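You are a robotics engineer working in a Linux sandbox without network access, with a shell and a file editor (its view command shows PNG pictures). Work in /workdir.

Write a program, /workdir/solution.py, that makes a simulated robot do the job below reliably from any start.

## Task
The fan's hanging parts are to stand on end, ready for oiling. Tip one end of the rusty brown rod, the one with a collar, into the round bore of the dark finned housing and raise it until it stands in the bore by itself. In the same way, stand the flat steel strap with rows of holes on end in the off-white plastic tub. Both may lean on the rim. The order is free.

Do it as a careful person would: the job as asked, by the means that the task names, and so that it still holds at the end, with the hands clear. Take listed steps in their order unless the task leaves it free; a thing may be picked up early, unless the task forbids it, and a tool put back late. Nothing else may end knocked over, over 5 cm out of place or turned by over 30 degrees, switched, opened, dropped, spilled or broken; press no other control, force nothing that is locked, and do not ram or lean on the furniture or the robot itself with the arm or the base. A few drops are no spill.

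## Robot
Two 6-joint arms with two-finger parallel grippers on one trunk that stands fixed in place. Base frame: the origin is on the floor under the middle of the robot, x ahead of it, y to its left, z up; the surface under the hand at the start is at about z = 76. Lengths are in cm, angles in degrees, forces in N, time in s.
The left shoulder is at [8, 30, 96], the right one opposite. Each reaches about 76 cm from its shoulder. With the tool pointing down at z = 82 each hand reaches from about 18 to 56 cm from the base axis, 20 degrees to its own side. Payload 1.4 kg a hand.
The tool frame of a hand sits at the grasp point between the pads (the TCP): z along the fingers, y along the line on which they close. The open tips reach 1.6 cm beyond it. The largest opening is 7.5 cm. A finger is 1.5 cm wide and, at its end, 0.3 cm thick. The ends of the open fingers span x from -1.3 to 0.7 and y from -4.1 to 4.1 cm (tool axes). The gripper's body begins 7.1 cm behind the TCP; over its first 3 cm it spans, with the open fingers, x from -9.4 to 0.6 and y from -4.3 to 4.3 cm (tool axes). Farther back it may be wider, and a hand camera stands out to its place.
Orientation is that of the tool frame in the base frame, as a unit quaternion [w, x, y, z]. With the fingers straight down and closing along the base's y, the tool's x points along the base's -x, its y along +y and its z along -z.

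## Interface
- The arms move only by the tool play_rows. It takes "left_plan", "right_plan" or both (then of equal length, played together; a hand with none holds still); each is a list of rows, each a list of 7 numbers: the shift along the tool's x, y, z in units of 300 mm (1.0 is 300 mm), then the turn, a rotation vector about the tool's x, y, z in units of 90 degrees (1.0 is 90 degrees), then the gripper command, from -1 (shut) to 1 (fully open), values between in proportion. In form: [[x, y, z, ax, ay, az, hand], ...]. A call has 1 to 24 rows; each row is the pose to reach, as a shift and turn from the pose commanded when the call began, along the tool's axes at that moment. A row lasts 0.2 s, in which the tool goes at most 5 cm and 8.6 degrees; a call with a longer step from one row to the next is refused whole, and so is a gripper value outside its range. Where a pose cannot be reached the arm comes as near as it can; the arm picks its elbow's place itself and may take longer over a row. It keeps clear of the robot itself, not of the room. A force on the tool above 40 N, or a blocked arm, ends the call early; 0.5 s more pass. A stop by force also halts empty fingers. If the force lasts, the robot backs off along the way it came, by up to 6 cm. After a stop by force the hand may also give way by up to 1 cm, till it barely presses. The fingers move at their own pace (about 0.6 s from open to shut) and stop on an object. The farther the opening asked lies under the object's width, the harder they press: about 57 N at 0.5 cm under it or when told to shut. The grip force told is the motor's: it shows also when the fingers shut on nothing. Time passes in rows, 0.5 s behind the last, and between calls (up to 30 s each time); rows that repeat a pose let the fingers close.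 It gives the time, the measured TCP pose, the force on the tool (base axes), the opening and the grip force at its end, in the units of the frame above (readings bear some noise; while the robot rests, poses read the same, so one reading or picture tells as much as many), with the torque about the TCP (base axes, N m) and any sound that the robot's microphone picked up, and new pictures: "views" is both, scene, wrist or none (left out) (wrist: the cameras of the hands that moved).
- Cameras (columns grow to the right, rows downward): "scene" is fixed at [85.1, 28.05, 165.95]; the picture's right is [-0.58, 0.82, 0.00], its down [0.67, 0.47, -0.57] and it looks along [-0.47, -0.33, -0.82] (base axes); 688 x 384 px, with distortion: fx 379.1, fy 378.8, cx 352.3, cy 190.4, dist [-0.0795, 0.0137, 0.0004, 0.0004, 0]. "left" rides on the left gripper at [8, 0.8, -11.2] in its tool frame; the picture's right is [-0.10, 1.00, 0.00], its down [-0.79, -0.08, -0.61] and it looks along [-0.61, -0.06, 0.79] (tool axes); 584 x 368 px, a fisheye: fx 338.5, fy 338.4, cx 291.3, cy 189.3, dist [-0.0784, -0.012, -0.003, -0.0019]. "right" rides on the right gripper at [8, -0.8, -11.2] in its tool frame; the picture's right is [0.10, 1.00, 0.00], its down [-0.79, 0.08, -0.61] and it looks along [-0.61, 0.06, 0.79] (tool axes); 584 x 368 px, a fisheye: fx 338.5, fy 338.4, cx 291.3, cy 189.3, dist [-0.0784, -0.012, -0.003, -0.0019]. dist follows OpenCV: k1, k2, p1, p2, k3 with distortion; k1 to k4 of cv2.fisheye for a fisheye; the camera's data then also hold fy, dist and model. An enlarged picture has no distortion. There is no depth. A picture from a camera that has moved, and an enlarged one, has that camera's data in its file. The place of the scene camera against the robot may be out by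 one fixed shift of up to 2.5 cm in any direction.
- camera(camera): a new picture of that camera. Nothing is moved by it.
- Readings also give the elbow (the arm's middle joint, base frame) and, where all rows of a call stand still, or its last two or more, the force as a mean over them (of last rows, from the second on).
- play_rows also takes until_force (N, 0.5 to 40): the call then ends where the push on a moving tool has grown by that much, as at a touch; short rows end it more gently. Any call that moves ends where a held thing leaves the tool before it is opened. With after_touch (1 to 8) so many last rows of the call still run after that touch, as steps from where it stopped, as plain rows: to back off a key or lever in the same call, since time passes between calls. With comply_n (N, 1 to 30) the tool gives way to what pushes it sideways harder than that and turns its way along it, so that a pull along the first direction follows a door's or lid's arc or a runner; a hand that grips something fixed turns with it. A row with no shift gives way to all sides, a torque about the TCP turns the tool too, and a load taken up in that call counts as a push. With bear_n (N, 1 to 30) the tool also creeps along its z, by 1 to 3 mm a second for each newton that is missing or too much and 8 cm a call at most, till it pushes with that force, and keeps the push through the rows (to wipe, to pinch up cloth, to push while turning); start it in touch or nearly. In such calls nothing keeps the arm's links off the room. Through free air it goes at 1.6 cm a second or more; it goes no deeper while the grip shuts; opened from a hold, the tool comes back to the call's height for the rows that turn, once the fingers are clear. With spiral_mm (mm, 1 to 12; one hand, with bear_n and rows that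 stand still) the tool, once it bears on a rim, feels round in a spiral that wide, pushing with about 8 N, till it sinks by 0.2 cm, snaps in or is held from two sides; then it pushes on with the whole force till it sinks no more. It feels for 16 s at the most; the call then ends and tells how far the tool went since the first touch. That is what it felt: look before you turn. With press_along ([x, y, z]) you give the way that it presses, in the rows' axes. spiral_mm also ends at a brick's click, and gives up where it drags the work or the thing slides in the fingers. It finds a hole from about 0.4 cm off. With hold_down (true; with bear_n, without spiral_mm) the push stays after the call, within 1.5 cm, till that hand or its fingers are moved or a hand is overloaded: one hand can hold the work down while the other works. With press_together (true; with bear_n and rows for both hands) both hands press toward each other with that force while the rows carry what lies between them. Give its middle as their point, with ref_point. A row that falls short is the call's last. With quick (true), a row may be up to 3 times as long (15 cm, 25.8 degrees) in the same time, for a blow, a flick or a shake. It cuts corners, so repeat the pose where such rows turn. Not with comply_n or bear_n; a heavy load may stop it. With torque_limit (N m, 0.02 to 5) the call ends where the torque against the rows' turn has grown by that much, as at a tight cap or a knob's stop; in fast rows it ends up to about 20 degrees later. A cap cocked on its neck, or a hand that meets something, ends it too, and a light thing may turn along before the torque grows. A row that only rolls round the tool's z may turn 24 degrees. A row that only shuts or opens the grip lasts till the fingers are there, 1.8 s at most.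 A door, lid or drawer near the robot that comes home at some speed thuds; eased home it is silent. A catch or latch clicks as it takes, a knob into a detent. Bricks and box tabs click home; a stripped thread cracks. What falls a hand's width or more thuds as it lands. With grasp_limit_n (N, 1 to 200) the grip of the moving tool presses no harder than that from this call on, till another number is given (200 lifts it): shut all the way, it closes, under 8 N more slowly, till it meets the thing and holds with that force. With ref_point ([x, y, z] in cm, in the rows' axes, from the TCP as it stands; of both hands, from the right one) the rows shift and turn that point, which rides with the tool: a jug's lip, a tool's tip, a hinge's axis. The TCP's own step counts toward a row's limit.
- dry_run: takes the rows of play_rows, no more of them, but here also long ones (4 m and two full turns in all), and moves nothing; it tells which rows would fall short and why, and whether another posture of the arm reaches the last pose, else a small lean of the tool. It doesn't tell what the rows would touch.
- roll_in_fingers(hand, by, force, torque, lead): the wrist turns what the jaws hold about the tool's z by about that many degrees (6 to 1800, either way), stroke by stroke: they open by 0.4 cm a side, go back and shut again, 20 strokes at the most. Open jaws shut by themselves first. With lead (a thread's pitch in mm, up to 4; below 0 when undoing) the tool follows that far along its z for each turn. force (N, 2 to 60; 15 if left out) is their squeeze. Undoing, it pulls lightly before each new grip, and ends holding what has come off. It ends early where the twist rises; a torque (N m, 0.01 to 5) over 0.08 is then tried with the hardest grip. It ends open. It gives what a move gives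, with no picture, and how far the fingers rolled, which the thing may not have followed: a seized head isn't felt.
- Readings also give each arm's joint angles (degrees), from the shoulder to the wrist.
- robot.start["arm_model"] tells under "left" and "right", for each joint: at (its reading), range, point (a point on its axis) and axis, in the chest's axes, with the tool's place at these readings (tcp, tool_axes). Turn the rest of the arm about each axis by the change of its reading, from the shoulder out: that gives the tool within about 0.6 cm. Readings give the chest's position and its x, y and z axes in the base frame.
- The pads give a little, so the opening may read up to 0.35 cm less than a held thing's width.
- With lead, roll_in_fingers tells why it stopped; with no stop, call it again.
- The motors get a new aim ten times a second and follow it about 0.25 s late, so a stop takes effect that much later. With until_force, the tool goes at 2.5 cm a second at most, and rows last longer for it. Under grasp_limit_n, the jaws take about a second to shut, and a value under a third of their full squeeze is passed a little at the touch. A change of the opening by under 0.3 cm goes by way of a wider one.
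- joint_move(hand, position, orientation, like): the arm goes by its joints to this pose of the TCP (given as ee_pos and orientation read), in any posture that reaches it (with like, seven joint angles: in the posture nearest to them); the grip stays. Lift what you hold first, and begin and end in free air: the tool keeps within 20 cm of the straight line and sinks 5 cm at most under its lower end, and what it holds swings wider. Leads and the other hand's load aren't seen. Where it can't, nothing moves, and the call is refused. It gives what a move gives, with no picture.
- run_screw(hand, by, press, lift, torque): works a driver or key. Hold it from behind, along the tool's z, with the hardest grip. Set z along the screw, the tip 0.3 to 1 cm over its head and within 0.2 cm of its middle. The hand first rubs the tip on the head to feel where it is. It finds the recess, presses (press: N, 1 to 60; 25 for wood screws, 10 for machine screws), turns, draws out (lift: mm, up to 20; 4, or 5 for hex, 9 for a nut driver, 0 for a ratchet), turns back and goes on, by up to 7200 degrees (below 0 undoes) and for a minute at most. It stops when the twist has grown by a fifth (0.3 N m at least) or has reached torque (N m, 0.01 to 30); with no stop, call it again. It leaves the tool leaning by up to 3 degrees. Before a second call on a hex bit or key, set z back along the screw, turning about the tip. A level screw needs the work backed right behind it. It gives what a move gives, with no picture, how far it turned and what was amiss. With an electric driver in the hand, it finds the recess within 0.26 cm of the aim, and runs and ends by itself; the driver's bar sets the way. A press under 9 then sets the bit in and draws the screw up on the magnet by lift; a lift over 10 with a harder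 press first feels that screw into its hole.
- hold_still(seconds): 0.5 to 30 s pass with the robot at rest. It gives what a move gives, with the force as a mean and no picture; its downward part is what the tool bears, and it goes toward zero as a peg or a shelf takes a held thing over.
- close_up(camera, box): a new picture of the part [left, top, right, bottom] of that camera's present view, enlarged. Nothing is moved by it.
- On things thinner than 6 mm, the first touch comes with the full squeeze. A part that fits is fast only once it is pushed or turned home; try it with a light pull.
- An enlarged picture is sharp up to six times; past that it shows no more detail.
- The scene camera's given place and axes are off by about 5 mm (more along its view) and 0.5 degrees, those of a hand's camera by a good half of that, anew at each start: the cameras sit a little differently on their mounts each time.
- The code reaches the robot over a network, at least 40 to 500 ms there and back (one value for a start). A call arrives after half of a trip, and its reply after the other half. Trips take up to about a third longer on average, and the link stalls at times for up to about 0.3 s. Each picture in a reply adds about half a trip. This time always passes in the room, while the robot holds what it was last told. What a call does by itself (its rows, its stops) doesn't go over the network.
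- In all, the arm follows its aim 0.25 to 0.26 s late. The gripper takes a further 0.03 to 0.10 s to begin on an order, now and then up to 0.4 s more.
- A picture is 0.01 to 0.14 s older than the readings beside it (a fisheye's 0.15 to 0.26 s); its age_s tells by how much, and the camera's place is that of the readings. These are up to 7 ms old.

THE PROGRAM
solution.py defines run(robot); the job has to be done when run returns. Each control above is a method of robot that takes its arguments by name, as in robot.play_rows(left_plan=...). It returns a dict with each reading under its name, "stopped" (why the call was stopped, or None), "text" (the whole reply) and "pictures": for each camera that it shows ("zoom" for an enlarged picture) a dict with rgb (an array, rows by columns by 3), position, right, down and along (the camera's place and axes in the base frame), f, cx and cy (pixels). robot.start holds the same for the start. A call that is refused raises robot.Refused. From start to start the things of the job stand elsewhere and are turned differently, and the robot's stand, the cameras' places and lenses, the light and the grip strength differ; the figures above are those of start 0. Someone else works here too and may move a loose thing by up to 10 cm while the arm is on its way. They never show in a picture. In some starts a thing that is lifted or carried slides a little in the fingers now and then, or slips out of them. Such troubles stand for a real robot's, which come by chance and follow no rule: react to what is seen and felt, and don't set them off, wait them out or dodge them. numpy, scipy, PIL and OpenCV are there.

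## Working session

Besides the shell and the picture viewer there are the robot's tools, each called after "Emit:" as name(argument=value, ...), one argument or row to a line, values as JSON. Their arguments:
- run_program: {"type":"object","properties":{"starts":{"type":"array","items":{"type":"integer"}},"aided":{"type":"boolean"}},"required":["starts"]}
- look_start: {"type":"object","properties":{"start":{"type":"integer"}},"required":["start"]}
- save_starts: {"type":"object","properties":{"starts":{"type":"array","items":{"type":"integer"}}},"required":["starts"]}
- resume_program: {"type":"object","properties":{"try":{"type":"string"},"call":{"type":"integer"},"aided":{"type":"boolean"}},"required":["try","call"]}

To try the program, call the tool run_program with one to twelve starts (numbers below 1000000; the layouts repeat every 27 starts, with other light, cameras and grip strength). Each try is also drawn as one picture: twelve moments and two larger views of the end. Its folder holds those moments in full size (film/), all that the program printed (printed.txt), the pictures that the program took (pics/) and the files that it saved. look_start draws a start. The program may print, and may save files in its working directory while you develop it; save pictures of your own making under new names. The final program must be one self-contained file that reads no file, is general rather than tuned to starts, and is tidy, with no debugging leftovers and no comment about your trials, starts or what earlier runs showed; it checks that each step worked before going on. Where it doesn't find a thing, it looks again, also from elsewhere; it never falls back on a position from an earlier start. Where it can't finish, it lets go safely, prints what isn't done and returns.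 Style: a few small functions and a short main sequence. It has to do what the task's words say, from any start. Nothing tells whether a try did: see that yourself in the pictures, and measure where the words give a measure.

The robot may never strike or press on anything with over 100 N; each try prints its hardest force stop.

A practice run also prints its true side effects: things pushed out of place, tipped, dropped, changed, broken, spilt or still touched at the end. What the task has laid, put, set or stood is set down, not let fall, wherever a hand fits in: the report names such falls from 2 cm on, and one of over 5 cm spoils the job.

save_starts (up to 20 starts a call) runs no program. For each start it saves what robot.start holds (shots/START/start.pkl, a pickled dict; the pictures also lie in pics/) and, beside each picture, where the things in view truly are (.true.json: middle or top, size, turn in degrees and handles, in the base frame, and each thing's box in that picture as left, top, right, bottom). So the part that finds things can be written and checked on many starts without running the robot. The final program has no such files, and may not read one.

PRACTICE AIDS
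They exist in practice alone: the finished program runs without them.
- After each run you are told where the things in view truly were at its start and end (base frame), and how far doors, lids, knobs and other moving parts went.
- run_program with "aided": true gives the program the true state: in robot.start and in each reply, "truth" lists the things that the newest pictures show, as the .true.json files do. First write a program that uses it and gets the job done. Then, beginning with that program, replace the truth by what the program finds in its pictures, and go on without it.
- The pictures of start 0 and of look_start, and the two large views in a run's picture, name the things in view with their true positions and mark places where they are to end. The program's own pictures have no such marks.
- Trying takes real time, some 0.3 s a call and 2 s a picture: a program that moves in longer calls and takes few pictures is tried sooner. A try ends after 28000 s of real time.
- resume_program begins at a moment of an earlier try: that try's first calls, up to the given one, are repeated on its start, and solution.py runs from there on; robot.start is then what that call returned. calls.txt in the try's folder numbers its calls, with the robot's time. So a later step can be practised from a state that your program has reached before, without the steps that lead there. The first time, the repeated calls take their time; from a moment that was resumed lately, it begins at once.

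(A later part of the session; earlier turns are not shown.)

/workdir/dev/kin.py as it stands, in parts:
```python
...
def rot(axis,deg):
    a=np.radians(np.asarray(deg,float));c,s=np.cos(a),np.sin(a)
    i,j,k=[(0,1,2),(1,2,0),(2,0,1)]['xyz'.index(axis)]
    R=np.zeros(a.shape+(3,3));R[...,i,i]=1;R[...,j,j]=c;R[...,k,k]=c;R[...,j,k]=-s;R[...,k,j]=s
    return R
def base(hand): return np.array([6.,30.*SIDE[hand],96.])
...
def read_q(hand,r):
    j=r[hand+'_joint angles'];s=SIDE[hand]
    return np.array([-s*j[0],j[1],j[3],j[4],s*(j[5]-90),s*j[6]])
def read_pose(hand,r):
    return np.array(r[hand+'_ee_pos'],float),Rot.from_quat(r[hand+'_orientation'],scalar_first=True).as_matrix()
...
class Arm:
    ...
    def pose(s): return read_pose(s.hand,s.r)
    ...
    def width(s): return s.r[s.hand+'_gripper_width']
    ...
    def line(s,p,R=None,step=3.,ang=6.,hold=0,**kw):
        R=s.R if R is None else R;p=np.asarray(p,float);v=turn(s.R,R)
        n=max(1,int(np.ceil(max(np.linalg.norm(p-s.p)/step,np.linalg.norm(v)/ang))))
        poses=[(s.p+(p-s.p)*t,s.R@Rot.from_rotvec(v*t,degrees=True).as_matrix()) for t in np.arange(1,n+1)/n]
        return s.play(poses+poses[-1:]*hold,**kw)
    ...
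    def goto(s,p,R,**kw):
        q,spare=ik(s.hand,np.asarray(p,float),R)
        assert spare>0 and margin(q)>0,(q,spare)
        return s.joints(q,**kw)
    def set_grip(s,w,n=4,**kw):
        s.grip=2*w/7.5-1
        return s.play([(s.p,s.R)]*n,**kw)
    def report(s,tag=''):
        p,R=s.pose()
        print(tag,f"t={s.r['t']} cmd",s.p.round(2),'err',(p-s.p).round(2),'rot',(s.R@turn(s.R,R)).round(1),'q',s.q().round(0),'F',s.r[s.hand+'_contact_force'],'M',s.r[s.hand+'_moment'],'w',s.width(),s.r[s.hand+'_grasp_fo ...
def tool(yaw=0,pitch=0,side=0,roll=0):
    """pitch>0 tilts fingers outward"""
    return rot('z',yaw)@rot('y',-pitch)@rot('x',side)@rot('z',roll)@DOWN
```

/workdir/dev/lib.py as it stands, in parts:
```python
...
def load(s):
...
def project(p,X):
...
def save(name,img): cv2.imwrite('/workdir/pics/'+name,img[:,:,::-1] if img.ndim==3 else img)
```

```bash
cd /workdir/dev && cat > m4.py <<'E'
from lib import *;from kin import *
import sys,time
from scipy.optimize import least_squares
np.set_printoptions(suppress=True,linewidth=200,precision=1)
RES=.12;X0,X1,Y0,Y1=10,100,-65,65
def flat(p):
    X,Y=np.meshgrid(np.arange(X0,X1,RES),np.arange(Y0,Y1,RES));P=np.stack([X,Y,0*X+76],-1)
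    uv=project(p,P).astype(np.float32);h,w=p['rgb'].shape[:2]
    ok=(uv[...,0]>2)&(uv[...,0]<w-3)&(uv[...,1]>2)&(uv[...,1]<h-3)&((P-p['position'])@p['along']>0.55*np.linalg.norm(P-p['position'],axis=-1))
    return cv2.remap(p['rgb'],uv[...,0],uv[...,1],cv2.INTER_LINEAR),ok
def enh(o,ok):
    g=np.log(o.astype(np.float32).mean(2)+20);m=(ok&(o.mean(2)>.55*np.percentile(o.mean(2)[ok],80))).astype(np.float32)
    m=cv2.erode(m,np.ones((5,5)))
    b=lambda s:cv2.GaussianBlur(g*m,(0,0),s)/(cv2.GaussianBlur(m,(0,0),s)+1e-4)
    return np.clip(128+(b(1.2)-b(10))*m*1500,0,255).astype(np.uint8),m.astype(np.uint8)
sift=cv2.SIFT_create(6000,contrastThreshold=.015)
def moved(p,x,c):
    R=Rot.from_rotvec(x[:3],degrees=True).as_matrix();q=dict(p)
    q['position']=c+R@(p['position']-c)+x[3:]
    for k in('right','down','along'):q[k]=R@p[k]
    return q
for s in [0,25,17]:
    D=pickle.load(open(f'../runs/005_start{s}/data.pkl','rb'))
    M=None
    for t in D['tiles']:
        o,ok=flat(t)
        if M is None: M,OK=o*0,ok&False
        M[ok]=o[ok];OK|=ok
    E,m=enh(M,OK);k0,d0=sift.detectAndCompute(E,m);P0=np.array([k.pt for k in k0])*RES+[X0,Y0]
    obs=[]
    for n,(h,r,c) in enumerate(D['views']):
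        p=c['pictures'][h];o,ok=flat(p);e,m=enh(o,ok);k1,d1=sift.detectAndCompute(e,m)
        if s==25 and n==3: save('m4.png',cv2.resize(np.hstack([E,e]),None,fx=.8,fy=.8,interpolation=cv2.INTER_AREA))
        P1=np.array([k.pt for k in k1])*RES+[X0,Y0]
        near=(np.linalg.norm(P1[:,None]-P0[None],axis=2)<7).astype(np.uint8)
        ms=[a[0] for a in cv2.BFMatcher().knnMatch(d1,d0,2,mask=near) if len(a)==2 and a[0].distance<.8*a[1].distance]
        a=P1[[x.queryIdx for x in ms]];b=P0[[x.trainIdx for x in ms]]
        if len(a)<10: print(n,'few');continue
        H,inl=cv2.findHomography(a,b,cv2.RANSAC,.3);inl=inl.ravel()>0
        uv=project(p,np.c_[a[inl],np.full(inl.sum(),76)]);obs.append((h,r,p,uv,b[inl]))
    sc=D['tiles'][0];sc=dict(sc)
    def res(x):
        s2=moved(sc,x[:6],sc['position']);R=Rot.from_rotvec(x[:3],degrees=True).as_matrix();out=[x[:3]/.3,x[3:6]/1.5]
        for i,(h,r,p,uv,b) in enumerate(obs):
            d=(np.c_[b,np.full(len(b),76)]-sc['position'])@R.T;W=s2['position']+d*((76-s2['position'][2])/d[:,2])[:,None]
            y=x[6+6*i:12+6*i];out+=[(project(moved(p,y,read_pose(h,r)[0]),W)-uv).ravel()/.7,y[3:]/.8,y[:3]/5]
        return np.concatenate(out)
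    f=least_squares(res,np.zeros(6+6*len(obs)),loss='soft_l1',max_nfev=15);x=f.x
    print('start',s,'scene',x[:6].round(2),'rms',np.sqrt(np.mean(f.fun**2)))
    rows=[]
    for i,(h,r,p,uv,b) in enumerate(obs):
        y=x[6+6*i:12+6*i];q=read_q(h,r);P,R=read_pose(h,r)
        q2,_=ik(h,P+y[3:],Rot.from_rotvec(y[:3],degrees=True).as_matrix()@R);q1,_=ik(h,P,R)
        if i%2==0: print(h[0],len(b),'q',q.round(0),'rot(tool)',R.T@y[:3],'pos(tool)',R.T@y[3:],'dq',q2-q1)
        rows.append((h,q,P,R,y,len(b)))
    pickle.dump(rows,open(f'err{s}.pkl','wb'))
E
time python3 m4.py
```

```text
start 0 scene [-0.4 -0.3  2.1 -1.3  2.8 -0.6] rms 0.8812066023844819
l 97 q [  0.  16.  85.  42. -11. -16.] rot(tool) [-0.7  0.7  0.1] pos(tool) [0.9 0.5 0.2] dq [ 0.6 -0.4  1.9 -0.9  0.5 -0.8]
l 294 q [  5.  -0.  95.  59. -23.  40.] rot(tool) [-1.1 -0.5 -0.3] pos(tool) [ 0.6  0.4 -0.4] dq [-0.3 -1.6  1.   0.9  1.3  0.4]
l 119 q [-11.   3.  89.  53. -22. -10.] rot(tool) [-1.2  0.3  0.4] pos(tool) [0.4 0.7 0.3] dq [ 0.4 -0.   1.1 -0.8  1.  -0.8]
l 447 q [-16.  20.  77.  53.   5. -57.] rot(tool) [-0.5  1.9  0.2] pos(tool) [ 0.5 -0.2 -0.5] dq [-0.3 -0.7  0.5  0.8  2.   0.2]
l 377 q [-34.  36.  58.  72.  26. -26.] rot(tool) [-0.7  1.9 -0. ] pos(tool) [ 0.5  0.3 -0.2] dq [ 0.   0.8 -1.7  2.5  1.4  0.7]
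l 151 q [  0.  -8. 101.  57.  -1.  17.] rot(tool) [-1.   0.6  0.3] pos(tool) [ 0.8  0.7 -0.7] dq [ 0.3 -1.8  1.   1.6  0.7 -0.6]
l 352 q [-28.   2.  99.  50. -11. -65.] rot(tool) [-0.6  1.7  0.1] pos(tool) [-0.1  0.1 -0. ] dq [-1.1  0.3 -0.5  0.2  2.4  0.9]
l 286 q [-34.  13.  85.  58. -12. -43.] rot(tool) [-1.2  1.3  0.1] pos(tool) [-0.1  0.1  0.1] dq [-0.8  0.6 -0.6  0.   2.1  0.7]
r 359 q [ 18.  29.  61.  76. -25. -79.] rot(tool) [-0.6  0.2  1.8] pos(tool) [-0.7  0.6  0.7] dq [-1.2  0.7 -0.3 -1.6  0.7 -0.2]
r 294 q [ 27.  -0. 102.  43.  -1. -71.] rot(tool) [-0.4  0.5  1.6] pos(tool) [-0.4 -0.9  0.2] dq [-1.7 -1.3  2.9 -1.8  1.5 -0.2]
r 93 q [  6.  31.  58.  62. -23. -63.] rot(tool) [-1.1  0.2  0.7] pos(tool) [0.6 1.1 1. ] dq [ 0.5  1.8 -0.6 -2.   0.5 -0.8]
r 583 q [38. 34. 46. 79. -2.  7.] rot(tool) [-1.4  0.8  2.3] pos(tool) [ 0.7 -0.8  0.1] dq [-2.  -1.   2.1 -0.2  2.  -0.5]
r 482 q [ 20.   6.  92.  58.   3. -76.] rot(tool) [0.1 0.3 1.8] pos(tool) [-0.7 -0.3  0.2] dq [-1.4 -0.2  0.8 -0.4  0.9 -0.5]
r 577 q [ 46.  26.  65.  77. -22.  69.] rot(tool) [-1.  -0.5  1.8] pos(tool) [1.3 0.1 0.5] dq [-2.3 -0.5  0.6 -0.1  1.3  0.3]
r 361 q [ 26.  10.  86.  60. -12. -71.] rot(tool) [-0.4  0.6  1.7] pos(tool) [-0.7 -0.4  0.4] dq [-1.8 -0.8  1.8 -1.6  1.5 -0. ]
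r 593 q [ 26.  17.  72.  67.  24. -66.] rot(tool) [0.9 0.4 2.2] pos(tool) [-0.  -0.7 -0.4] dq [-0.8 -0.9  1.   1.3  0.3 -1. ]
start 25 scene [ 0.   0.2  1.2 -1.7  1.3 -2.2] rms 0.9409672906591863
l 85 q [  0.  16.  85.  42. -10. -16.] rot(tool) [-0.6 -0.5  0.6] pos(tool) [-0.8  0.6 -0.2] dq [ 0.4  1.  -2.7  1.1  0.2 -0.8]
l 271 q [  5.  -0.  95.  59. -23.  40.] rot(tool) [ 0.5 -0.9  0.9] pos(tool) [-1.  -0.7 -0.8] dq [ 0.7  1.3 -3.8  1.6 -0.2 -1.1]
l 77 q [-11.   3.  89.  52. -22. -10.] rot(tool) [-0.8 -1.1  0.8] pos(tool) [-1.1  0.2  0. ] dq [-0.3  1.  -2.1 -0.3  0.7 -0.1]
l 303 q [-16.  19.  78.  53.   5. -58.] rot(tool) [-2.1 -0.4  0.6] pos(tool) [-0.4  0.1 -0.8] dq [-0.9 -1.9  1.8 -1.8  1.3 -0.1]
l 193 q [-34.  36.  57.  72.  26. -26.] rot(tool) [-0.4 -0.9 -0.1] pos(tool) [-0.6  0.1 -0.5] dq [-0.5  0.4 -1.7  0.5  0.1  0.2]
l 107 q [ -0.  -8. 101.  57.  -0.  18.] rot(tool) [ 0.3 -0.8  0.7] pos(tool) [-1.2 -0.2 -0.9] dq [ 0.4  1.1 -3.8  1.9 -0.3 -1. ]
l 238 q [-28.   2.  99.  50. -11. -64.] rot(tool) [-2.  -1.   0.9] pos(tool) [-0.6  0.4 -0.4] dq [-0.5 -1.2  0.6 -1.7  0.2  0. ]
l 202 q [-34.  13.  85.  58. -12. -43.] rot(tool) [-1.6 -1.1  1.4] pos(tool) [-0.8  0.3 -0.2] dq [-0.7 -0.3 -0.3 -1.4  0.7 -0.4]
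r 306 q [ 18.  29.  61.  76. -25. -79.] rot(tool) [ 0.5  0.6 -0.8] pos(tool) [ 0.5  0.2 -0.2] dq [ 0.6  1.3 -2.3  1.9  0.4 -0.1]
r 207 q [ 27.  -0. 102.  43.  -2. -71.] rot(tool) [0.7 0.4 0.2] pos(tool) [ 0.4 -0.3 -0.1] dq [ 0.4 -0.2  0.3  0.7 -0.1 -0.5]
r 48 q [  6.  31.  58.  62. -23. -63.] rot(tool) [-0.3  0.7 -0.3] pos(tool) [ 0.7  0.4 -0.1] dq [ 0.7  0.5 -0.5  0.4  0.4 -0.4]
r 739 q [38. 33. 47. 78. -2.  6.] rot(tool) [-0.1  0.8 -0.1] pos(tool) [ 0.5  0.  -0.1] dq [-0.  -0.5  0.9  0.4  0.   0.1]
r 425 q [ 20.   6.  92.  57.   3. -76.] rot(tool) [ 0.9  0.5 -0.8] pos(tool) [ 0.  -0.1 -0.2] dq [-0.1  0.7 -1.4  1.7  0.3  1. ]
r 470 q [ 46.  25.  65.  77. -22.  69.] rot(tool) [-0.7 -0.4 -0. ] pos(tool) [0.3 0.4 0.1] dq [-0.4 -0.8  1.3 -0.1  0.7  0.3]
r 279 q [ 26.  10.  86.  60. -12. -71.] rot(tool) [ 0.5  0.8 -1.1] pos(tool) [ 0.3  0.1 -0.1] dq [ 0.3  0.8 -1.3  1.3  0.5  0.7]
r 328 q [ 26.  16.  73.  67.  24. -67.] rot(tool) [ 0.9  0.3 -0. ] pos(tool) [ 0.1 -0.2 -0.2] dq [-0.1  0.3 -0.8  1.5 -0.1  0.5]
start 17 scene [ 0.4  0.7 -0.8  1.9 -2.3 -0.4] rms 1.3252585413341533
l 63 q [ -0.  16.  85.  42. -10. -15.] rot(tool) [ 1.3  0.  -1.9] pos(tool) [-0.4 -0.6 -0.2] dq [-0.2  0.5 -1.7  1.5 -1.1  2. ]
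l 385 q [  5.   0.  95.  59. -23.  40.] rot(tool) [ 1.4  1.  -2.5] pos(tool) [ 0.1 -0.4 -0. ] dq [ 0.3  0.1  0.1 -0.3 -1.8  2.2]
l 69 q [-11.   3.  90.  52. -22. -10.] rot(tool) [ 1.1 -0.1 -2.5] pos(tool) [ 0.9 -0.3  0. ] dq [ 0.7 -1.5  3.1 -1.2 -1.5  1.8]
l 242 q [-16.  20.  77.  53.   4. -58.] rot(tool) [ 3.3 -0.6 -3.3] pos(tool) [0.2 0.5 0.5] dq [ 1.9  3.9 -6.3  4.7 -3.2  1.8]
l 261 q [-34.  37.  56.  73.  26. -26.] rot(tool) [ 2.9  0.3 -3.1] pos(tool) [0.4 0.5 0.7] dq [ 2.3  1.9 -3.4  2.2 -3.1  1.4]
l 202 q [ -0.  -8. 100.  58.   0.  18.] rot(tool) [ 1.9  0.4 -2.9] pos(tool) [ 0.1 -0.7  0.2] dq [ 0.2 -0.1  0.6 -0.7 -2.1  2.7]
l 228 q [-28.   2.  99.  50. -11. -64.] rot(tool) [ 2.3 -0.4 -3.8] pos(tool) [ 0.8 -0.3 -0.4] dq [ 2.2  0.9 -2.   3.5 -2.4  1.4]
l 287 q [-33.  14.  85.  58. -12. -43.] rot(tool) [ 2.7 -0.1 -3.9] pos(tool) [ 1.1  0.1 -0.3] dq [ 2.7  0.7 -1.   2.7 -3.1  1. ]
r 141 q [ 18.  28.  62.  76. -25. -79.] rot(tool) [ 2.  -0.   0.6] pos(tool) [ 0.2 -0.5  0.2] dq [ 0.1  0.8 -0.7  2.1 -0.4 -1.6]
r 117 q [ 27.  -0. 102.  43.  -1. -71.] rot(tool) [ 1.7 -0.4  1. ] pos(tool) [-0.  -0.9  0.5] dq [-0.1  0.1  1.1  0.3 -0.9 -1. ]
r 19 q [  6.  31.  58.  62. -23. -63.] rot(tool) [0.5 0.3 0.3] pos(tool) [ 0.8 -0.6 -0.7] dq [ 0.8 -2.2  3.2 -0.  -0.3 -1.3]
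r 338 q [38. 34. 47. 79. -2.  7.] rot(tool) [0.3 2.7 1.9] pos(tool) [ 0.3 -0.7  0.3] dq [-0.9  3.7 -5.7  4.6 -0.3 -1.2]
r 267 q [ 20.   6.  92.  58.   3. -76.] rot(tool) [ 2.  -0.1  1.7] pos(tool) [-0.2 -0.2  0.3] dq [-0.2  1.4 -1.4  2.  -0.5 -1.4]
r 338 q [ 46.  26.  65.  77. -22.  69.] rot(tool) [-2.3  1.   0.3] pos(tool) [ 0.6 -0.   0.5] dq [-1.   2.5 -3.1  3.   0.1 -0.2]
r 134 q [ 26.  10.  86.  60. -12. -71.] rot(tool) [1.6 0.  0.8] pos(tool) [ 0.1 -0.8  0.3] dq [-0.1 -0.2  1.1  0.8 -0.5 -1.1]
r 277 q [ 26.  16.  73.  67.  24. -67.] rot(tool) [ 1.6 -0.3  2.3] pos(tool) [-0.3 -0.2  0.3] dq [-0.1  1.  -1.1  1.6 -0.9 -1.6]
real	4m15.307s
user	4m17.450s
sys	0m37.014s
```

View /workdir/pics/m4.png

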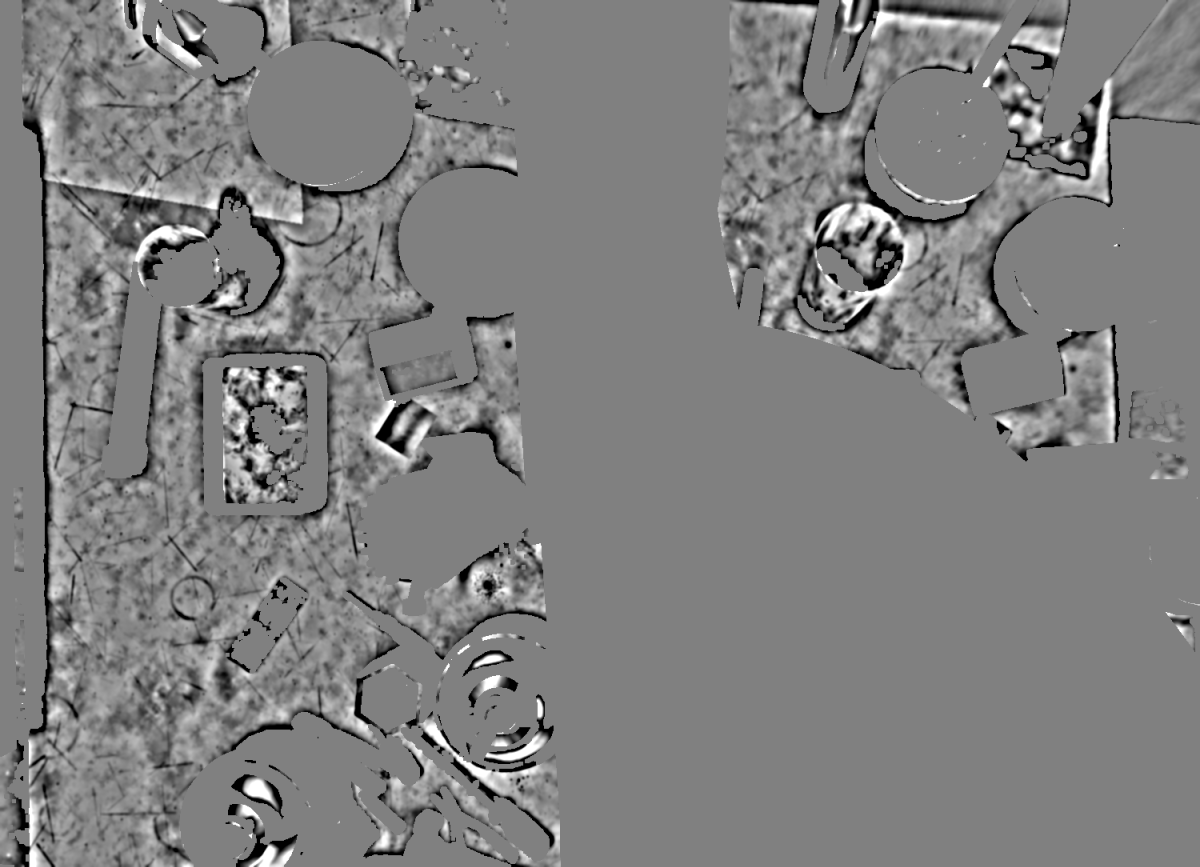

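```bash
cd /workdir
cat > dev/exp.py <<'E'
from kin import *
from lib import project
np.set_printoptions(suppress=True,linewidth=200,precision=2)
def truth(r,key):
    for t in r.get('truth',[]):
        if key in t['name']: return t
def show(a,key,tag=''):
    t=truth(a.r,key);p,R=a.pose()
    if t: print('     ',tag,key,t['centre'],'yaw',t['yaw'],'tilt',t['tilt'],t['foot_top_z'],'in tool',R.T@(np.array(t['centre'])-p))
    else: print('     ',tag,'no truth')
def grasp_R(d,alpha):
    R=np.array([d,np.cross([0,0,-1],d),[0,0,-1.]]).T
    return R@rot('y',alpha)
def settle(a,p,n=2):
    for i in range(n):
        e=np.asarray(p)-a.pose()[0]
        if np.linalg.norm(e)<.15: break
        a.line(a.p+e,hold=1)
def zoom(robot,c,half=40):
    u,v=project(robot.start['pictures']['scene'],np.array(c,float));b=[int(u-half*1.8),int(v-half),int(u+half*1.8),int(v+half)]
    return robot.close_up(camera='scene',box=[max(0,b[0]),max(0,b[1]),min(688,b[2]),min(384,b[3])])
E
cat > solution.py <<'E'
import sys,pickle; sys.path.insert(0,'/workdir/dev')
from exp import *
def run(robot):
    a=Arm(robot,'left');a.line(a.p+[0,0,5])
    for alpha in [0,25]:
        t=truth(robot.camera(camera='scene'),'strap');y=np.radians(t['yaw']);d=np.array([-np.sin(y),np.cos(y),0]);c=np.array(t['centre'])
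        if d@(base('left')-c)<0: d=-d
        R=grasp_R(d,alpha);g=c-4.7*d;g[2]=76;tip=np.array([-.3,0,1.6])
        a.grip=1;a.goto(g+[0,0,6]-R@tip,R);settle(a,g+[0,0,6]-R@tip);a.report('hover')
        a.line(a.p-[0,0,4.],views='wrist');a.report('low')
        a.line(a.p-[0,0,4],step=.4,until_force=5,views='wrist');a.report('touch');print(a.r['text'][:200].split('\n')[0]);print('  tip',a.pose()[0]+a.pose()[1]@tip)
        a.line(a.p,hold=2);a.report('still')
        a.set_grip(0,5,views='wrist');a.report('shut');show(a,'strap')
        p0=a.p.copy()
        a.line(a.p+[0,0,5],step=1,views='wrist');a.report('lift');show(a,'strap')
        if a.width()<3: a.set_grip(7.5);continue
        a.line(a.p+[0,0,14])
        a.goto([55,12,100],tool(-20,90-alpha),views='wrist');a.report('up');show(a,'strap');zoom(robot,a.p-[0,0,4])
        a.r=robot.hold_still(seconds=15);a.report('wait');show(a,'strap')
        a.goto(p0+[0,0,19],R);a.line(p0+[0,0,3]);show(a,'strap')
        a.line(a.p-[0,0,5],step=.4,until_force=5);a.report('down');show(a,'strap')
        a.set_grip(7.5);a.line(a.p+[0,0,12]);show(a,'strap')
E
```

```text
(no output)
```

Emit:
run_program(
  starts=[0],
  aided=true,
)

```text
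start 0: the program crashed; ended at 53 s after 19 calls; force stops 0; side effects: none; picture: runs/006_start0/film.png
truly, at the start (base frame, cm): short rusty down-rod middle [19.7, -5.8, 77.5], turned -103.0 degrees; bore of the finned housing top [77.0, 1.5, 75.9], turned 90.0 degrees; slotted strap middle [40.5, 18.0, 76.2], turned 23.0 degrees; plastic tub middle [50.7, -31.4, 80.3], turned -108.0 degrees; grey fan top cover middle [50.8, 42.2, 83.3], turned 130.0 degrees; grey fan stator middle [50.8, 42.2, 85.3], turned 130.0 degrees; grey fan bottom cover middle [50.8, 42.2, 79.4], turned 130.0 degrees; notebook middle [54.0, 45.9, 76.8], turned 50.0 degrees; combination pliers middle [60.1, 36.4, 76.7], turned -144.0 degrees; parts tray middle [50.0, -10.0, 77.2], turned 90.0 degrees; combination pliers handle middle [62.0, 35.7, 76.7], turned to 0.0 degrees (shut 0.0, open 32.0); hexagonal pot middle [69.3, 26.5, 78.0], turned 96.0 degrees; short screwdriver middle [67.4, 35.2, 77.0], turned -128.0 degrees; pin punch middle [66.0, 45.0, 76.4], turned -137.0 degrees; rewound fan stator middle [60.0, -55.0, 83.7], turned 160.0 degrees; rewound fan bottom cover middle [60.0, -55.0, 77.8], turned 160.0 degrees
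truly, at the end (base frame, cm): short rusty down-rod middle [19.7, -5.8, 77.5], turned -103.0 degrees; bore of the finned housing top [77.0, 1.5, 75.9], turned 90.0 degrees; slotted strap middle [41.1, 18.0, 76.2], turned 22.0 degrees; plastic tub middle [50.7, -31.4, 80.3], turned -108.0 degrees; parts tray middle [50.0, -10.0, 77.2], turned 90.0 degrees; thin screwdriver middle [67.1, 17.6, 76.6], turned -143.0 degrees; grey fan top cover middle [50.8, 42.2, 83.3], turned 130.0 degrees; grey fan stator middle [50.8, 42.2, 85.3], turned 130.0 degrees; grey fan bottom cover middle [50.8, 42.2, 79.4], turned 130.0 degrees; hexagonal pot middle [69.3, 26.5, 78.0], turned 96.0 degrees; combination pliers handle middle [62.0, 35.7, 76.7], turned to 0.0 degrees (shut 0.0, open 32.0); combination pliers middle [60.1, 36.4, 76.7], turned -144.0 degrees; rewound fan stator middle [60.0, -55.0, 83.7], turned 160.0 degrees; rewound fan bottom cover middle [60.0, -55.0, 77.8], turned 160.0 degrees; leather wallet middle [72.8, -21.2, 77.4], turned 76.0 degrees; notebook middle [54.0, 45.9, 76.8], turned 50.0 degrees
truly, parts that move: combination pliers handle turns from 0 (shut) to 32 (open) degrees: 0 at the start, 0 to 0 on the way, 0 at the end
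nded pose now lies on the row's line, as far along as the tool got
t: 10.2
  tip [42.54 13.64 76.19]
still t=12.0 cmd [42.42 13.92 77.79] err [-0.02  0.   -0.05] rot [0. 0. 0.] q [-28.  46.  87.  46.   0. -39.] F [1.9, -0.9, 0.6] M [0.03, 0.02, 0.03] w 7.47 0.1 
shut t=14.2 cmd [42.42 13.92 77.79] err [ 0.02 -0.01 -0.06] rot [-0.1 -0.1 -0.1] q [-28.  46.  87.  46.   0. -39.] F [0.8, -0.5, 1.1] M [0.02, 0.0, 0.0] w 4.31 56.6 
       strap [40.9, 18.3, 76.2] yaw 22.0 tilt 0 [76.0, 76.4] in tool [4.65 0.3  1.52]
lift t=16.4 cmd [42.42 13.92 82.79] err [-0.32  0.11 -1.4 ] rot [ 0.6  1.  -0.2] q [-28.  43.  84.  54.   0. -39.] F [-1.5, 2.3, -3.0] M [-0.11, -0.12, -0.02] w 4.31 56.7 
       strap [40.6, 18.4, 79.8] yaw 22.0 tilt 1 [79.5, 80.1] in tool [4.58 0.34 1.66]
up t=22.5 cmd [ 55.  12. 100.] err [-0.35 -0.07 -2.44] rot [ 1.8  4.  -0.6] q [-20.  18. 130. -53.  -0.  -0.] F [6.8, -2.9, -3.7] M [0.08, 0.12, 0.04] w 4.31 56.9 
       strap [55.8, 11.5, 92.4] yaw 69.0 tilt 85 [85.4, 99.5] in tool [ 5.05 -0.02  1.62]
wait t=39.4 cmd [ 55.  12. 100.] err [-0.39  0.   -2.49] rot [ 1.8  4.  -0.5] q [-20.  18. 130. -53.  -0.  -0.] F [3.6, -2.1, -3.0] M [0.04, 0.05, -0.02] w 4.31 56.4 
       strap [55.8, 11.6, 92.4] yaw 69.0 tilt 85 [85.4, 99.5] in tool [5.   0.02 1.64]
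       strap [41.4, 17.9, 79.2] yaw 22.0 tilt 1 [78.8, 79.5] in tool [4.68 0.43 1.54]
down t=48.7 cmd [42.62 13.7  77.73] err [0. 0. 0.] rot [0. 0. 0.] q [-28.  46.  87.  46.  -1. -39.] F [0.8, 0.4, 0.7] M [0.01, -0.03, 0.03] w 4.31 56.7 stopped in row 11 (left hand): the force on the tool changed by as much as was asked; the commanded pose now lies on the row's line, as far along as the tool got
       strap [41.1, 18.0, 76.2] yaw 22.0 tilt 0 [76.0, 76.4] in tool [4.58 0.29 1.46]
       strap [41.1, 18.0, 76.2] yaw 22.0 tilt 0 [76.0, 76.4] in tool [ 4.33  0.51 12.59]
Traceback (most recent call last):
  File "solution.py", line 9, in run
    a.grip=1;a.goto(g+[0,0,6]-R@tip,R);settle(a,g+[0,0,6]-R@tip);a.report('hover')
             ~~~~~~^^^^^^^^^^^^^^^^^^^
  File "/workdir/dev/kin.py", line 72, in goto
    assert spare>0 and margin(q)>0,(q,spare)
           ^^^^^^^^^^^^^^^^^^^^^^^
AssertionError: (array([-33.21,  69.1 ,  38.53,  93.32,  13.95, -32.2 ]), np.float64(1.1991402419678892))
```

```bash
cd /workdir && cat $(ls -d runs/* | tail -1)/printed.txt
```

```text
hover t=6.1 cmd [42.4  13.9  83.14] err [-0.26  0.1   0.39] rot [0.  0.  0.3] q [-28.  40.  83.  56.   0. -39.] F [-4.5, 3.6, 0.4] M [-0.01, 0.04, 0.02] w 7.47 0.1 
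low t=7.5 cmd [42.4  13.9  79.14] err [ 0.23 -0.18  0.66] rot [-0.4 -0.8  0.3] q [-28.  44.  86.  49.   0. -39.] F [-3.2, 1.8, 2.4] M [0.0, 0.04, 0.02] w 7.47 0.0 
touch t=10.2 cmd [42.42 13.92 77.79] err [0. 0. 0.] rot [0. 0. 0.] q [-28.  46.  87.  47.   0. -39.] F [-2.6, 1.2, 0.9] M [0.02, 0.02, 0.08] w 7.47 0.0 stopped in row 8 (left hand): the force on the tool changed by as much as was asked; the commanded pose now lies on the row's line, as far along as the tool got
t: 10.2
  tip [42.54 13.64 76.19]
still t=12.0 cmd [42.42 13.92 77.79] err [-0.02  0.   -0.05] rot [0. 0. 0.] q [-28.  46.  87.  46.   0. -39.] F [1.9, -0.9, 0.6] M [0.03, 0.02, 0.03] w 7.47 0.1 
shut t=14.2 cmd [42.42 13.92 77.79] err [ 0.02 -0.01 -0.06] rot [-0.1 -0.1 -0.1] q [-28.  46.  87.  46.   0. -39.] F [0.8, -0.5, 1.1] M [0.02, 0.0, 0.0] w 4.31 56.6 
       strap [40.9, 18.3, 76.2] yaw 22.0 tilt 0 [76.0, 76.4] in tool [4.65 0.3  1.52]
lift t=16.4 cmd [42.42 13.92 82.79] err [-0.32  0.11 -1.4 ] rot [ 0.6  1.  -0.2] q [-28.  43.  84.  54.   0. -39.] F [-1.5, 2.3, -3.0] M [-0.11, -0.12, -0.02] w 4.31 56.7 
       strap [40.6, 18.4, 79.8] yaw 22.0 tilt 1 [79.5, 80.1] in tool [4.58 0.34 1.66]
up t=22.5 cmd [ 55.  12. 100.] err [-0.35 -0.07 -2.44] rot [ 1.8  4.  -0.6] q [-20.  18. 130. -53.  -0.  -0.] F [6.8, -2.9, -3.7] M [0.08, 0.12, 0.04] w 4.31 56.9 
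       strap [55.8, 11.5, 92.4] yaw 69.0 tilt 85 [85.4, 99.5] in tool [ 5.05 -0.02  1.62]
wait t=39.4 cmd [ 55.  12. 100.] err [-0.39  0.   -2.49] rot [ 1.8  4.  -0.5] q [-20.  18. 130. -53.  -0.  -0.] F [3.6, -2.1, -3.0] M [0.04, 0.05, -0.02] w 4.31 56.4 
       strap [55.8, 11.6, 92.4] yaw 69.0 tilt 85 [85.4, 99.5] in tool [5.   0.02 1.64]
       strap [41.4, 17.9, 79.2] yaw 22.0 tilt 1 [78.8, 79.5] in tool [4.68 0.43 1.54]
down t=48.7 cmd [42.62 13.7  77.73] err [0. 0. 0.] rot [0. 0. 0.] q [-28.  46.  87.  46.  -1. -39.] F [0.8, 0.4, 0.7] M [0.01, -0.03, 0.03] w 4.31 56.7 stopped in row 11 (left hand): the force on the tool changed by as much as was asked; the commanded pose now lies on the row's line, as far along as the tool got
       strap [41.1, 18.0, 76.2] yaw 22.0 tilt 0 [76.0, 76.4] in tool [4.58 0.29 1.46]
       strap [41.1, 18.0, 76.2] yaw 22.0 tilt 0 [76.0, 76.4] in tool [ 4.33  0.51 12.59]
Traceback (most recent call last):
  File "solution.py", line 9, in run
    a.grip=1;a.goto(g+[0,0,6]-R@tip,R);settle(a,g+[0,0,6]-R@tip);a.report('hover')
             ~~~~~~^^^^^^^^^^^^^^^^^^^
  File "/workdir/dev/kin.py", line 72, in goto
    assert spare>0 and margin(q)>0,(q,spare)
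           ^^^^^^^^^^^^^^^^^^^^^^^
AssertionError: (array([-33.21,  69.1 ,  38.53,  93.32,  13.95, -32.2 ]), np.float64(1.1991402419678892))
```

```bash
cd /workdir && cat > solution.py <<'E'
import sys,pickle; sys.path.insert(0,'/workdir/dev')
from exp import *
log=open('log.txt','w');sys.stdout=log
def run(robot):
    tip=np.array([-.3,0,1.6])
    a=Arm(robot,'right');a.line(a.p+[0,0,5])
    for off in [0,6,10]:
        t=truth(robot.camera(camera='scene'),'rod');y=np.radians(t['yaw']);d=np.array([np.cos(y),np.sin(y),0]);c=np.array(t['centre'])
        if d@(base('right')-c)<0: d=-d
        R=grasp_R(d,0);g=c-off*d;g[2]=76
        a.grip=1;a.goto(g+[0,0,8]-R@tip,R);settle(a,g+[0,0,8]-R@tip);a.report('hover')
        a.line(a.p-[0,0,6.],views='wrist')
        a.line(a.p-[0,0,4],step=.4,until_force=5);print('  tip',a.pose()[0]+a.pose()[1]@tip)
        a.set_grip(0,5,views='both');a.report('shut');show(a,'rod')
        p0=a.p.copy()
        a.line(a.p+[0,0,8],step=1,views='both');a.report('lift');show(a,'rod')
        a.r=robot.hold_still(seconds=8);a.report('wait');show(a,'rod')
        a.line(p0+[0,0,3]);show(a,'rod')
        a.line(a.p-[0,0,5],step=.4,until_force=8);show(a,'rod')
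        a.set_grip(7.5);a.line(a.p+[0,0,16]);show(a,'rod')
    a.goto([30,-40,100],tool(-20,10))
    a=Arm(robot,'left');a.line(a.p+[0,0,5])
    for lim in [8,4,2]:
        t=truth(robot.camera(camera='scene'),'strap');y=np.radians(t['yaw']);d=np.array([-np.sin(y),np.cos(y),0]);c=np.array(t['centre'])
        if t['tilt']>5: break
        if d@(base('left')-c)<0: d=-d
        R=grasp_R(d,0);g=c-4.7*d;g[2]=76
        a.grip=1;a.goto(g+[0,0,6]-R@tip,R);settle(a,g+[0,0,6]-R@tip)
        a.line(a.p-[0,0,4.])
        a.line(a.p-[0,0,4],step=.4,until_force=5);print('  tip',a.pose()[0]+a.pose()[1]@tip)
        a.set_grip(0,8,grasp_limit_n=lim,views='scene');a.report('shut');show(a,'strap')
        p0=a.p.copy()
        for h in [3,6,9]:
            a.line(p0+[0,0,h]+d*(11.7-np.sqrt(11.7**2-h*h)),step=1,hold=3);a.report('lift');show(a,'strap')
        zoom(robot,a.p)
        for h in [6,3]:
            a.line(p0+[0,0,h]+d*(11.7-np.sqrt(11.7**2-h*h)),step=1);show(a,'strap')
        a.line(p0,step=.5);show(a,'strap')
        a.set_grip(7.5,grasp_limit_n=200);a.line(a.p+[0,0,16]);show(a,'strap')
    log.flush()
E
```

```text
(no output)
```

Emit:
run_program(
  starts=[25],
  aided=true,
)

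```text
start 25: the program ran to its end; ended at 165 s after 88 calls; force stops 0; side effects: none; picture: runs/007_start25/film.png
truly, at the start (base frame, cm): short rusty down-rod middle [31.4, -9.6, 77.5], turned -83.0 degrees; bore of the finned housing top [77.0, 11.5, 75.9], turned 90.0 degrees; slotted strap middle [49.4, 27.8, 76.2], turned 36.0 degrees; plastic tub middle [44.8, -22.4, 80.3], turned 153.0 degrees; grey fan top cover middle [50.8, 52.2, 83.3], turned 130.0 degrees; grey fan stator middle [50.8, 52.2, 85.3], turned 130.0 degrees; rewound fan stator middle [60.0, -45.0, 83.7], turned 160.0 degrees; grey fan bottom cover middle [50.8, 52.2, 79.4], turned 130.0 degrees; rewound fan bottom cover middle [60.0, -45.0, 77.8], turned 160.0 degrees; oil can middle [45.5, -59.0, 85.3], turned 110.0 degrees; combination pliers handle middle [62.0, 45.7, 76.7], turned to 0.0 degrees (shut 0.0, open 32.0); combination pliers middle [60.1, 46.4, 76.7], turned -144.0 degrees; notebook middle [54.0, 55.9, 76.8], turned 50.0 degrees; thin screwdriver middle [67.1, 27.6, 76.6], turned -143.0 degrees; hexagonal pot middle [69.3, 36.5, 78.0], turned 96.0 degrees; parts tray middle [50.0, 0.0, 77.2], turned 90.0 degrees
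truly, at the end (base frame, cm): short rusty down-rod middle [31.6, -9.4, 77.3], turned -86.0 degrees; bore of the finned housing top [77.0, 11.5, 75.9], turned 90.0 degrees; slotted strap middle [49.8, 28.5, 76.2], turned 36.0 degrees; plastic tub middle [44.8, -22.4, 80.3], turned 153.0 degrees; thin screwdriver middle [67.1, 27.6, 76.6], turned -143.0 degrees; hexagonal pot middle [69.3, 36.5, 78.0], turned 96.0 degrees; combination pliers handle middle [62.0, 45.7, 76.7], turned to 0.0 degrees (shut 0.0, open 32.0); combination pliers middle [60.1, 46.4, 76.7], turned -144.0 degrees; grey fan top cover middle [50.8, 52.2, 83.3], turned 130.0 degrees; parts tray middle [50.0, 0.0, 77.2], turned 90.0 degrees; oil can middle [45.5, -59.0, 85.3], turned 110.0 degrees; grey fan stator middle [50.8, 52.2, 85.3], turned 130.0 degrees; finned motor housing middle [79.2, 11.5, 82.7], turned 90.0 degrees; grey fan bottom cover middle [50.8, 52.2, 79.4], turned 130.0 degrees; short screwdriver middle [67.4, 45.2, 77.0], turned -128.0 degrees; slot insulating paper middle [70.0, -1.2, 76.0]
truly, parts that move: combination pliers handle turns from 0 (shut) to 32 (open) degrees: 0 at the start, 0 to 0 on the way, 0 at the end
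```

```bash
cd /workdir && cat $(ls -d runs/* | tail -1)/log.txt
```

```text
hover t=6.5 cmd [31.65 -9.67 86.03] err [-0.13 -0.12 -0.3 ] rot [-0.3  0.3 -0.5] q [ 44.  23. 106.  52.  -0.  52.] F [-0.5, -0.8, -0.4] M [0.01, 0.01, -0.02] w 7.52 0.0 
  tip [31.76 -9.18 76.14]
shut t=11.8 cmd [31.78 -9.49 77.74] err [-0.19 -0.22  0.02] rot [-0.4  0.7  0.3] q [ 44.  32. 112.  36.  -0.  52.] F [-0.6, -0.5, 1.0] M [0.08, -0.03, 0.03] w 2.36 54.5 
       rod [31.5, -9.6, 77.5] yaw -83.0 tilt 3 [75.4, 79.5] in tool [-0.12  0.07  0.26]
lift t=14.1 cmd [31.78 -9.49 85.74] err [-0.42 -0.59 -1.41] rot [-1.7  2.   0.2] q [ 44.  25. 106.  51.   0.  53.] F [1.9, 1.9, -8.1] M [-0.08, -0.13, -0.04] w 2.36 54.5 
       rod [31.2, -9.8, 83.9] yaw -84.0 tilt 4 [82.1, 85.7] in tool [-0.31  0.11  0.43]
wait t=22.7 cmd [31.78 -9.49 85.74] err [-0.43 -0.52 -1.38] rot [-1.7  1.9  0.3] q [ 44.  25. 106.  51.   0.  53.] F [1.0, 0.8, -6.4] M [-0.11, -0.06, 0.0] w 2.36 54.1 
       rod [31.3, -9.8, 83.9] yaw -84.0 tilt 4 [82.1, 85.8] in tool [-0.22  0.01  0.46]
       rod [31.3, -9.7, 79.9] yaw -84.0 tilt 3 [77.9, 81.9] in tool [-0.19  0.11  0.38]
       rod [31.4, -9.6, 77.5] yaw -84.0 tilt 3 [75.4, 79.5] in tool [-0.15  0.03  0.29]
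       rod [32.0, -9.6, 77.3] yaw -84.0 tilt 30 [74.9, 79.7] in tool [-0.11 -0.87 15.91]
hover t=32.7 cmd [31.34 -3.82 85.51] err [ 0.14 -0.16  0.13] rot [0.3 0.  0. ] q [50. 31. 93. 55.  0. 46.] F [-0.6, -2.9, 0.5] M [0.02, 0.06, 0.02] w 7.48 0.0 
  tip [31.6  -3.25 76.24]
shut t=38.0 cmd [31.62 -3.56 77.84] err [ 0.1   0.11 -0.04] rot [ 0.3 -0.4 -0. ] q [51. 40. 99. 40.  0. 45.] F [-0.5, -0.4, -0.2] M [0.04, 0.02, 0.01] w 2.28 53.4 
       rod [32.3, -9.5, 77.3] yaw -85.0 tilt 30 [74.9, 79.7] in tool [6.08 0.05 0.42]
lift t=40.5 cmd [31.53 -3.59 84.92] err [0. 0. 0.] rot [0. 0. 0.] q [51. 32. 93. 54.  1. 45.] F [0.2, 0.2, 0.7] M [-0.02, 0.01, 0.02] w 0.0 41.4 stopped in row 8 (right hand): the held thing left the tool; the commanded pose is now the measured one
       rod [31.9, -9.8, 77.3] yaw -86.0 tilt 30 [74.9, 79.7] in tool [6.3  0.24 7.55]
wait t=49.2 cmd [31.53 -3.59 84.92] err [-0.01 -0.02  0.  ] rot [-0.2 -0.   0. ] q [51. 32. 93. 54.  1. 45.] F [-0.5, -0.7, -0.6] M [0.0, -0.02, 0.0] w 0.0 41.7 
       rod [31.9, -9.8, 77.3] yaw -86.0 tilt 30 [74.9, 79.7] in tool [6.26 0.23 7.57]
       rod [31.9, -9.8, 77.3] yaw -86.0 tilt 30 [74.9, 79.7] in tool [6.47 0.42 3.88]
       rod [31.9, -9.8, 77.3] yaw -86.0 tilt 30 [74.9, 79.7] in tool [6.21 0.19 2.98]
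       rod [31.9, -9.8, 77.3] yaw -85.0 tilt 30 [74.9, 79.7] in tool [ 5.87 -0.05 18.35]
hover t=60.0 cmd [30.89 -0.31 85.34] err [0.06 0.09 0.02] rot [0.2 0.1 0.1] q [54. 37. 84. 58.  0. 41.] F [-0.6, -1.3, 0.6] M [0.0, 0.03, 0.02] w 7.45 0.1 
  tip [30.93  0.14 76.32]
shut t=64.9 cmd [30.96 -0.16 77.92] err [-0.01 -0.09  0.09] rot [ 0.  -0.   0.2] q [54. 44. 90. 45. -0. 41.] F [0.7, 0.1, 1.3] M [0.22, 0.0, 0.05] w 2.28 54.0 
       rod [31.7, -9.7, 77.3] yaw -86.0 tilt 29 [74.9, 79.7] in tool [9.48 0.11 0.68]
lift t=67.1 cmd [30.96 -0.16 85.92] err [-0.07  0.28 -1.92] rot [0.5 1.1 0.2] q [54. 39. 84. 57.  1. 41.] F [-0.4, 0.0, -6.6] M [0.35, -0.09, 0.06] w 2.28 54.5 
       rod [31.6, -9.2, 83.0] yaw -86.0 tilt 30 [80.4, 85.7] in tool [9.36 0.12 0.88]
wait t=75.8 cmd [30.96 -0.16 85.92] err [-0.06  0.34 -1.86] rot [0.6 1.  0.2] q [54. 39. 84. 57.  1. 41.] F [1.3, 0.3, -6.4] M [0.28, -0.1, 0.03] w 2.28 54.1 
       rod [31.6, -9.1, 83.1] yaw -86.0 tilt 30 [80.4, 85.8] in tool [9.32 0.13 0.82]
       rod [31.8, -8.8, 79.2] yaw -86.0 tilt 29 [76.2, 82.2] in tool [9.42 0.13 0.79]
       rod [31.6, -9.4, 77.3] yaw -86.0 tilt 29 [74.9, 79.7] in tool [9.46 0.2  0.56]
       rod [31.6, -9.4, 77.3] yaw -86.0 tilt 30 [74.9, 79.7] in tool [ 9.42  0.   15.88]
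  tip [52.59 23.99 76.2 ]
shut t=98.6 cmd [52.4  24.23 77.8 ] err [-0.02 -0.02 -0.04] rot [-0.3  0.   0.2] q [-11.  62.  57.  60.   0. -43.] F [-5.4, 1.1, -0.1] M [0.03, -0.03, -0.02] w 4.38 8.6 
       strap [49.6, 28.0, 76.2] yaw 35.0 tilt 0 [76.0, 76.4] in tool [4.71 0.   1.52]
lift t=100.6 cmd [52.17 24.55 80.8 ] err [-0.45 -0.06 -1.28] rot [0.1 1.2 0.3] q [-11.  60.  57.  64.   0. -43.] F [0.6, 1.3, -3.1] M [0.01, -0.05, 0.02] w 4.38 8.7 
       strap [49.0, 28.1, 77.2] yaw 35.0 tilt 8 [76.0, 78.3] in tool [ 4.5  -0.02  2.36]
lift t=102.6 cmd [51.43 25.57 83.8 ] err [-0.06 -0.22 -0.97] rot [-0.   0.7  0.3] q [-10.  56.  57.  67.   0. -44.] F [6.1, -2.0, -2.2] M [0.01, -0.03, 0.02] w 4.37 8.5 
       strap [49.0, 28.6, 79.0] yaw 34.0 tilt 24 [76.0, 82.0] in tool [4.02 0.03 3.84]
lift t=104.8 cmd [49.92 27.65 86.8 ] err [ 0.06 -0.26 -0.88] rot [0.  0.5 0.3] q [ -8.  49.  62.  69.   0. -46.] F [5.9, -2.0, -0.5] M [0.07, -0.01, 0.04] w 4.38 8.9 
       strap [48.2, 30.0, 80.7] yaw 33.0 tilt 41 [76.0, 85.5] in tool [3.15 0.11 5.22]
       strap [48.9, 29.1, 79.5] yaw 34.0 tilt 29 [76.0, 83.1] in tool [4.   0.25 4.31]
       strap [49.3, 28.5, 77.9] yaw 34.0 tilt 14 [76.0, 79.8] in tool [4.5  0.13 3.  ]
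       strap [49.8, 28.5, 76.2] yaw 36.0 tilt 0 [76.0, 76.4] in tool [4.65 0.24 3.29]
       strap [49.8, 28.5, 76.2] yaw 36.0 tilt 0 [76.0, 76.4] in tool [ 4.45  0.47 13.98]
  tip [53.25 24.58 79.73]
shut t=125.0 cmd [53.04 24.83 81.33] err [ 0.12 -0.01  0.09] rot [-0.  -0.3  0. ] q [-10.  60.  51.  67.   0. -44.] F [-1.3, 0.0, -0.6] M [0.0, -0.02, -0.01] w 0.01 19.4 
       strap [49.8, 28.5, 76.2] yaw 36.0 tilt 0 [76.0, 76.4] in tool [ 5.03 -0.67  5.13]
lift t=127.0 cmd [52.81 25.15 84.33] err [-0.22 -0.08 -0.77] rot [0.2 0.8 0.2] q [-10.  59.  49.  72.   0. -44.] F [0.9, -0.8, -2.0] M [0.01, -0.01, 0.03] w 0.01 19.2 
       strap [49.8, 28.5, 76.2] yaw 36.0 tilt 0 [76.0, 76.4] in tool [ 4.43 -0.28  7.35]
lift t=128.9 cmd [52.07 26.17 87.33] err [-0.18 -0.13 -0.79] rot [0.3 1.  0.2] q [ -9.  56.  49.  76.   0. -45.] F [0.1, -1.3, -2.4] M [-0.01, -0.04, -0.01] w 0.01 18.5 
       strap [49.8, 28.5, 76.2] yaw 36.0 tilt 0 [76.0, 76.4] in tool [ 3.21 -0.27 10.34]
lift t=130.9 cmd [50.56 28.25 90.33] err [ 0.2  -0.15 -0.43] rot [-0.   0.   0.3] q [ -7.  49.  53.  77.   0. -47.] F [6.7, -1.2, 0.2] M [0.03, -0.05, 0.03] w 0.01 19.3 
       strap [49.8, 28.5, 76.2] yaw 36.0 tilt 0 [76.0, 76.4] in tool [ 1.07 -0.73 13.68]
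       strap [49.8, 28.5, 76.2] yaw 36.0 tilt 0 [76.0, 76.4] in tool [ 3.1  -0.67 11.6 ]
       strap [49.8, 28.5, 76.2] yaw 36.0 tilt 0 [76.0, 76.4] in tool [ 4.49 -0.85  8.74]
       strap [49.8, 28.5, 76.2] yaw 36.0 tilt 0 [76.0, 76.4] in tool [ 5.07 -0.96  5.81]
       strap [49.8, 28.5, 76.2] yaw 36.0 tilt 0 [76.0, 76.4] in tool [ 4.7  -0.59 13.73]
  tip [53.26 24.54 79.73]
shut t=151.2 cmd [53.05 24.78 81.33] err [-0.02  0.01 -0.2 ] rot [-0.1 -0.2 -0. ] q [-10.  60.  53.  66.   0. -44.] F [4.5, -0.9, -0.6] M [0.01, 0.05, 0.02] w 0.0 29.8 
       strap [49.8, 28.5, 76.2] yaw 36.0 tilt 0 [76.0, 76.4] in tool [ 4.97 -0.55  4.85]
lift t=153.2 cmd [52.82 25.1  84.33] err [-0.19 -0.05 -0.76] rot [0.1 0.4 0.3] q [-10.  58.  50.  70.   0. -44.] F [2.6, -1.1, -2.3] M [-0.02, -0.04, 0.04] w 0.0 29.8 
       strap [49.8, 28.5, 76.2] yaw 36.0 tilt 0 [76.0, 76.4] in tool [ 4.51 -0.35  7.33]
lift t=155.2 cmd [52.08 26.12 87.33] err [-0.12 -0.19 -0.69] rot [0.1 0.2 0.2] q [ -9.  54.  51.  74.   0. -45.] F [4.9, -1.7, -0.8] M [0.0, -0.03, 0.07] w 0.0 29.9 
       strap [49.8, 28.5, 76.2] yaw 36.0 tilt 0 [76.0, 76.4] in tool [ 3.43 -0.4  10.41]
lift t=157.2 cmd [50.57 28.2  90.33] err [ 0.2  -0.24 -0.43] rot [ 0.1 -0.6  0.2] q [ -7.  48.  54.  76.   0. -47.] F [5.6, -1.2, 0.0] M [-0.02, -0.02, 0.06] w 0.0 30.2 
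       strap [49.8, 28.5, 76.2] yaw 36.0 tilt 0 [76.0, 76.4] in tool [ 1.22 -0.83 13.67]
       strap [49.8, 28.5, 76.2] yaw 36.0 tilt 0 [76.0, 76.4] in tool [ 3.15 -0.69 11.58]
       strap [49.8, 28.5, 76.2] yaw 36.0 tilt 0 [76.0, 76.4] in tool [ 4.58 -0.81  8.69]
       strap [49.8, 28.5, 76.2] yaw 36.0 tilt 0 [76.0, 76.4] in tool [ 5.13 -1.07  5.86]
       strap [49.8, 28.5, 76.2] yaw 36.0 tilt 0 [76.0, 76.4] in tool [ 4.07  0.04 13.75]
```

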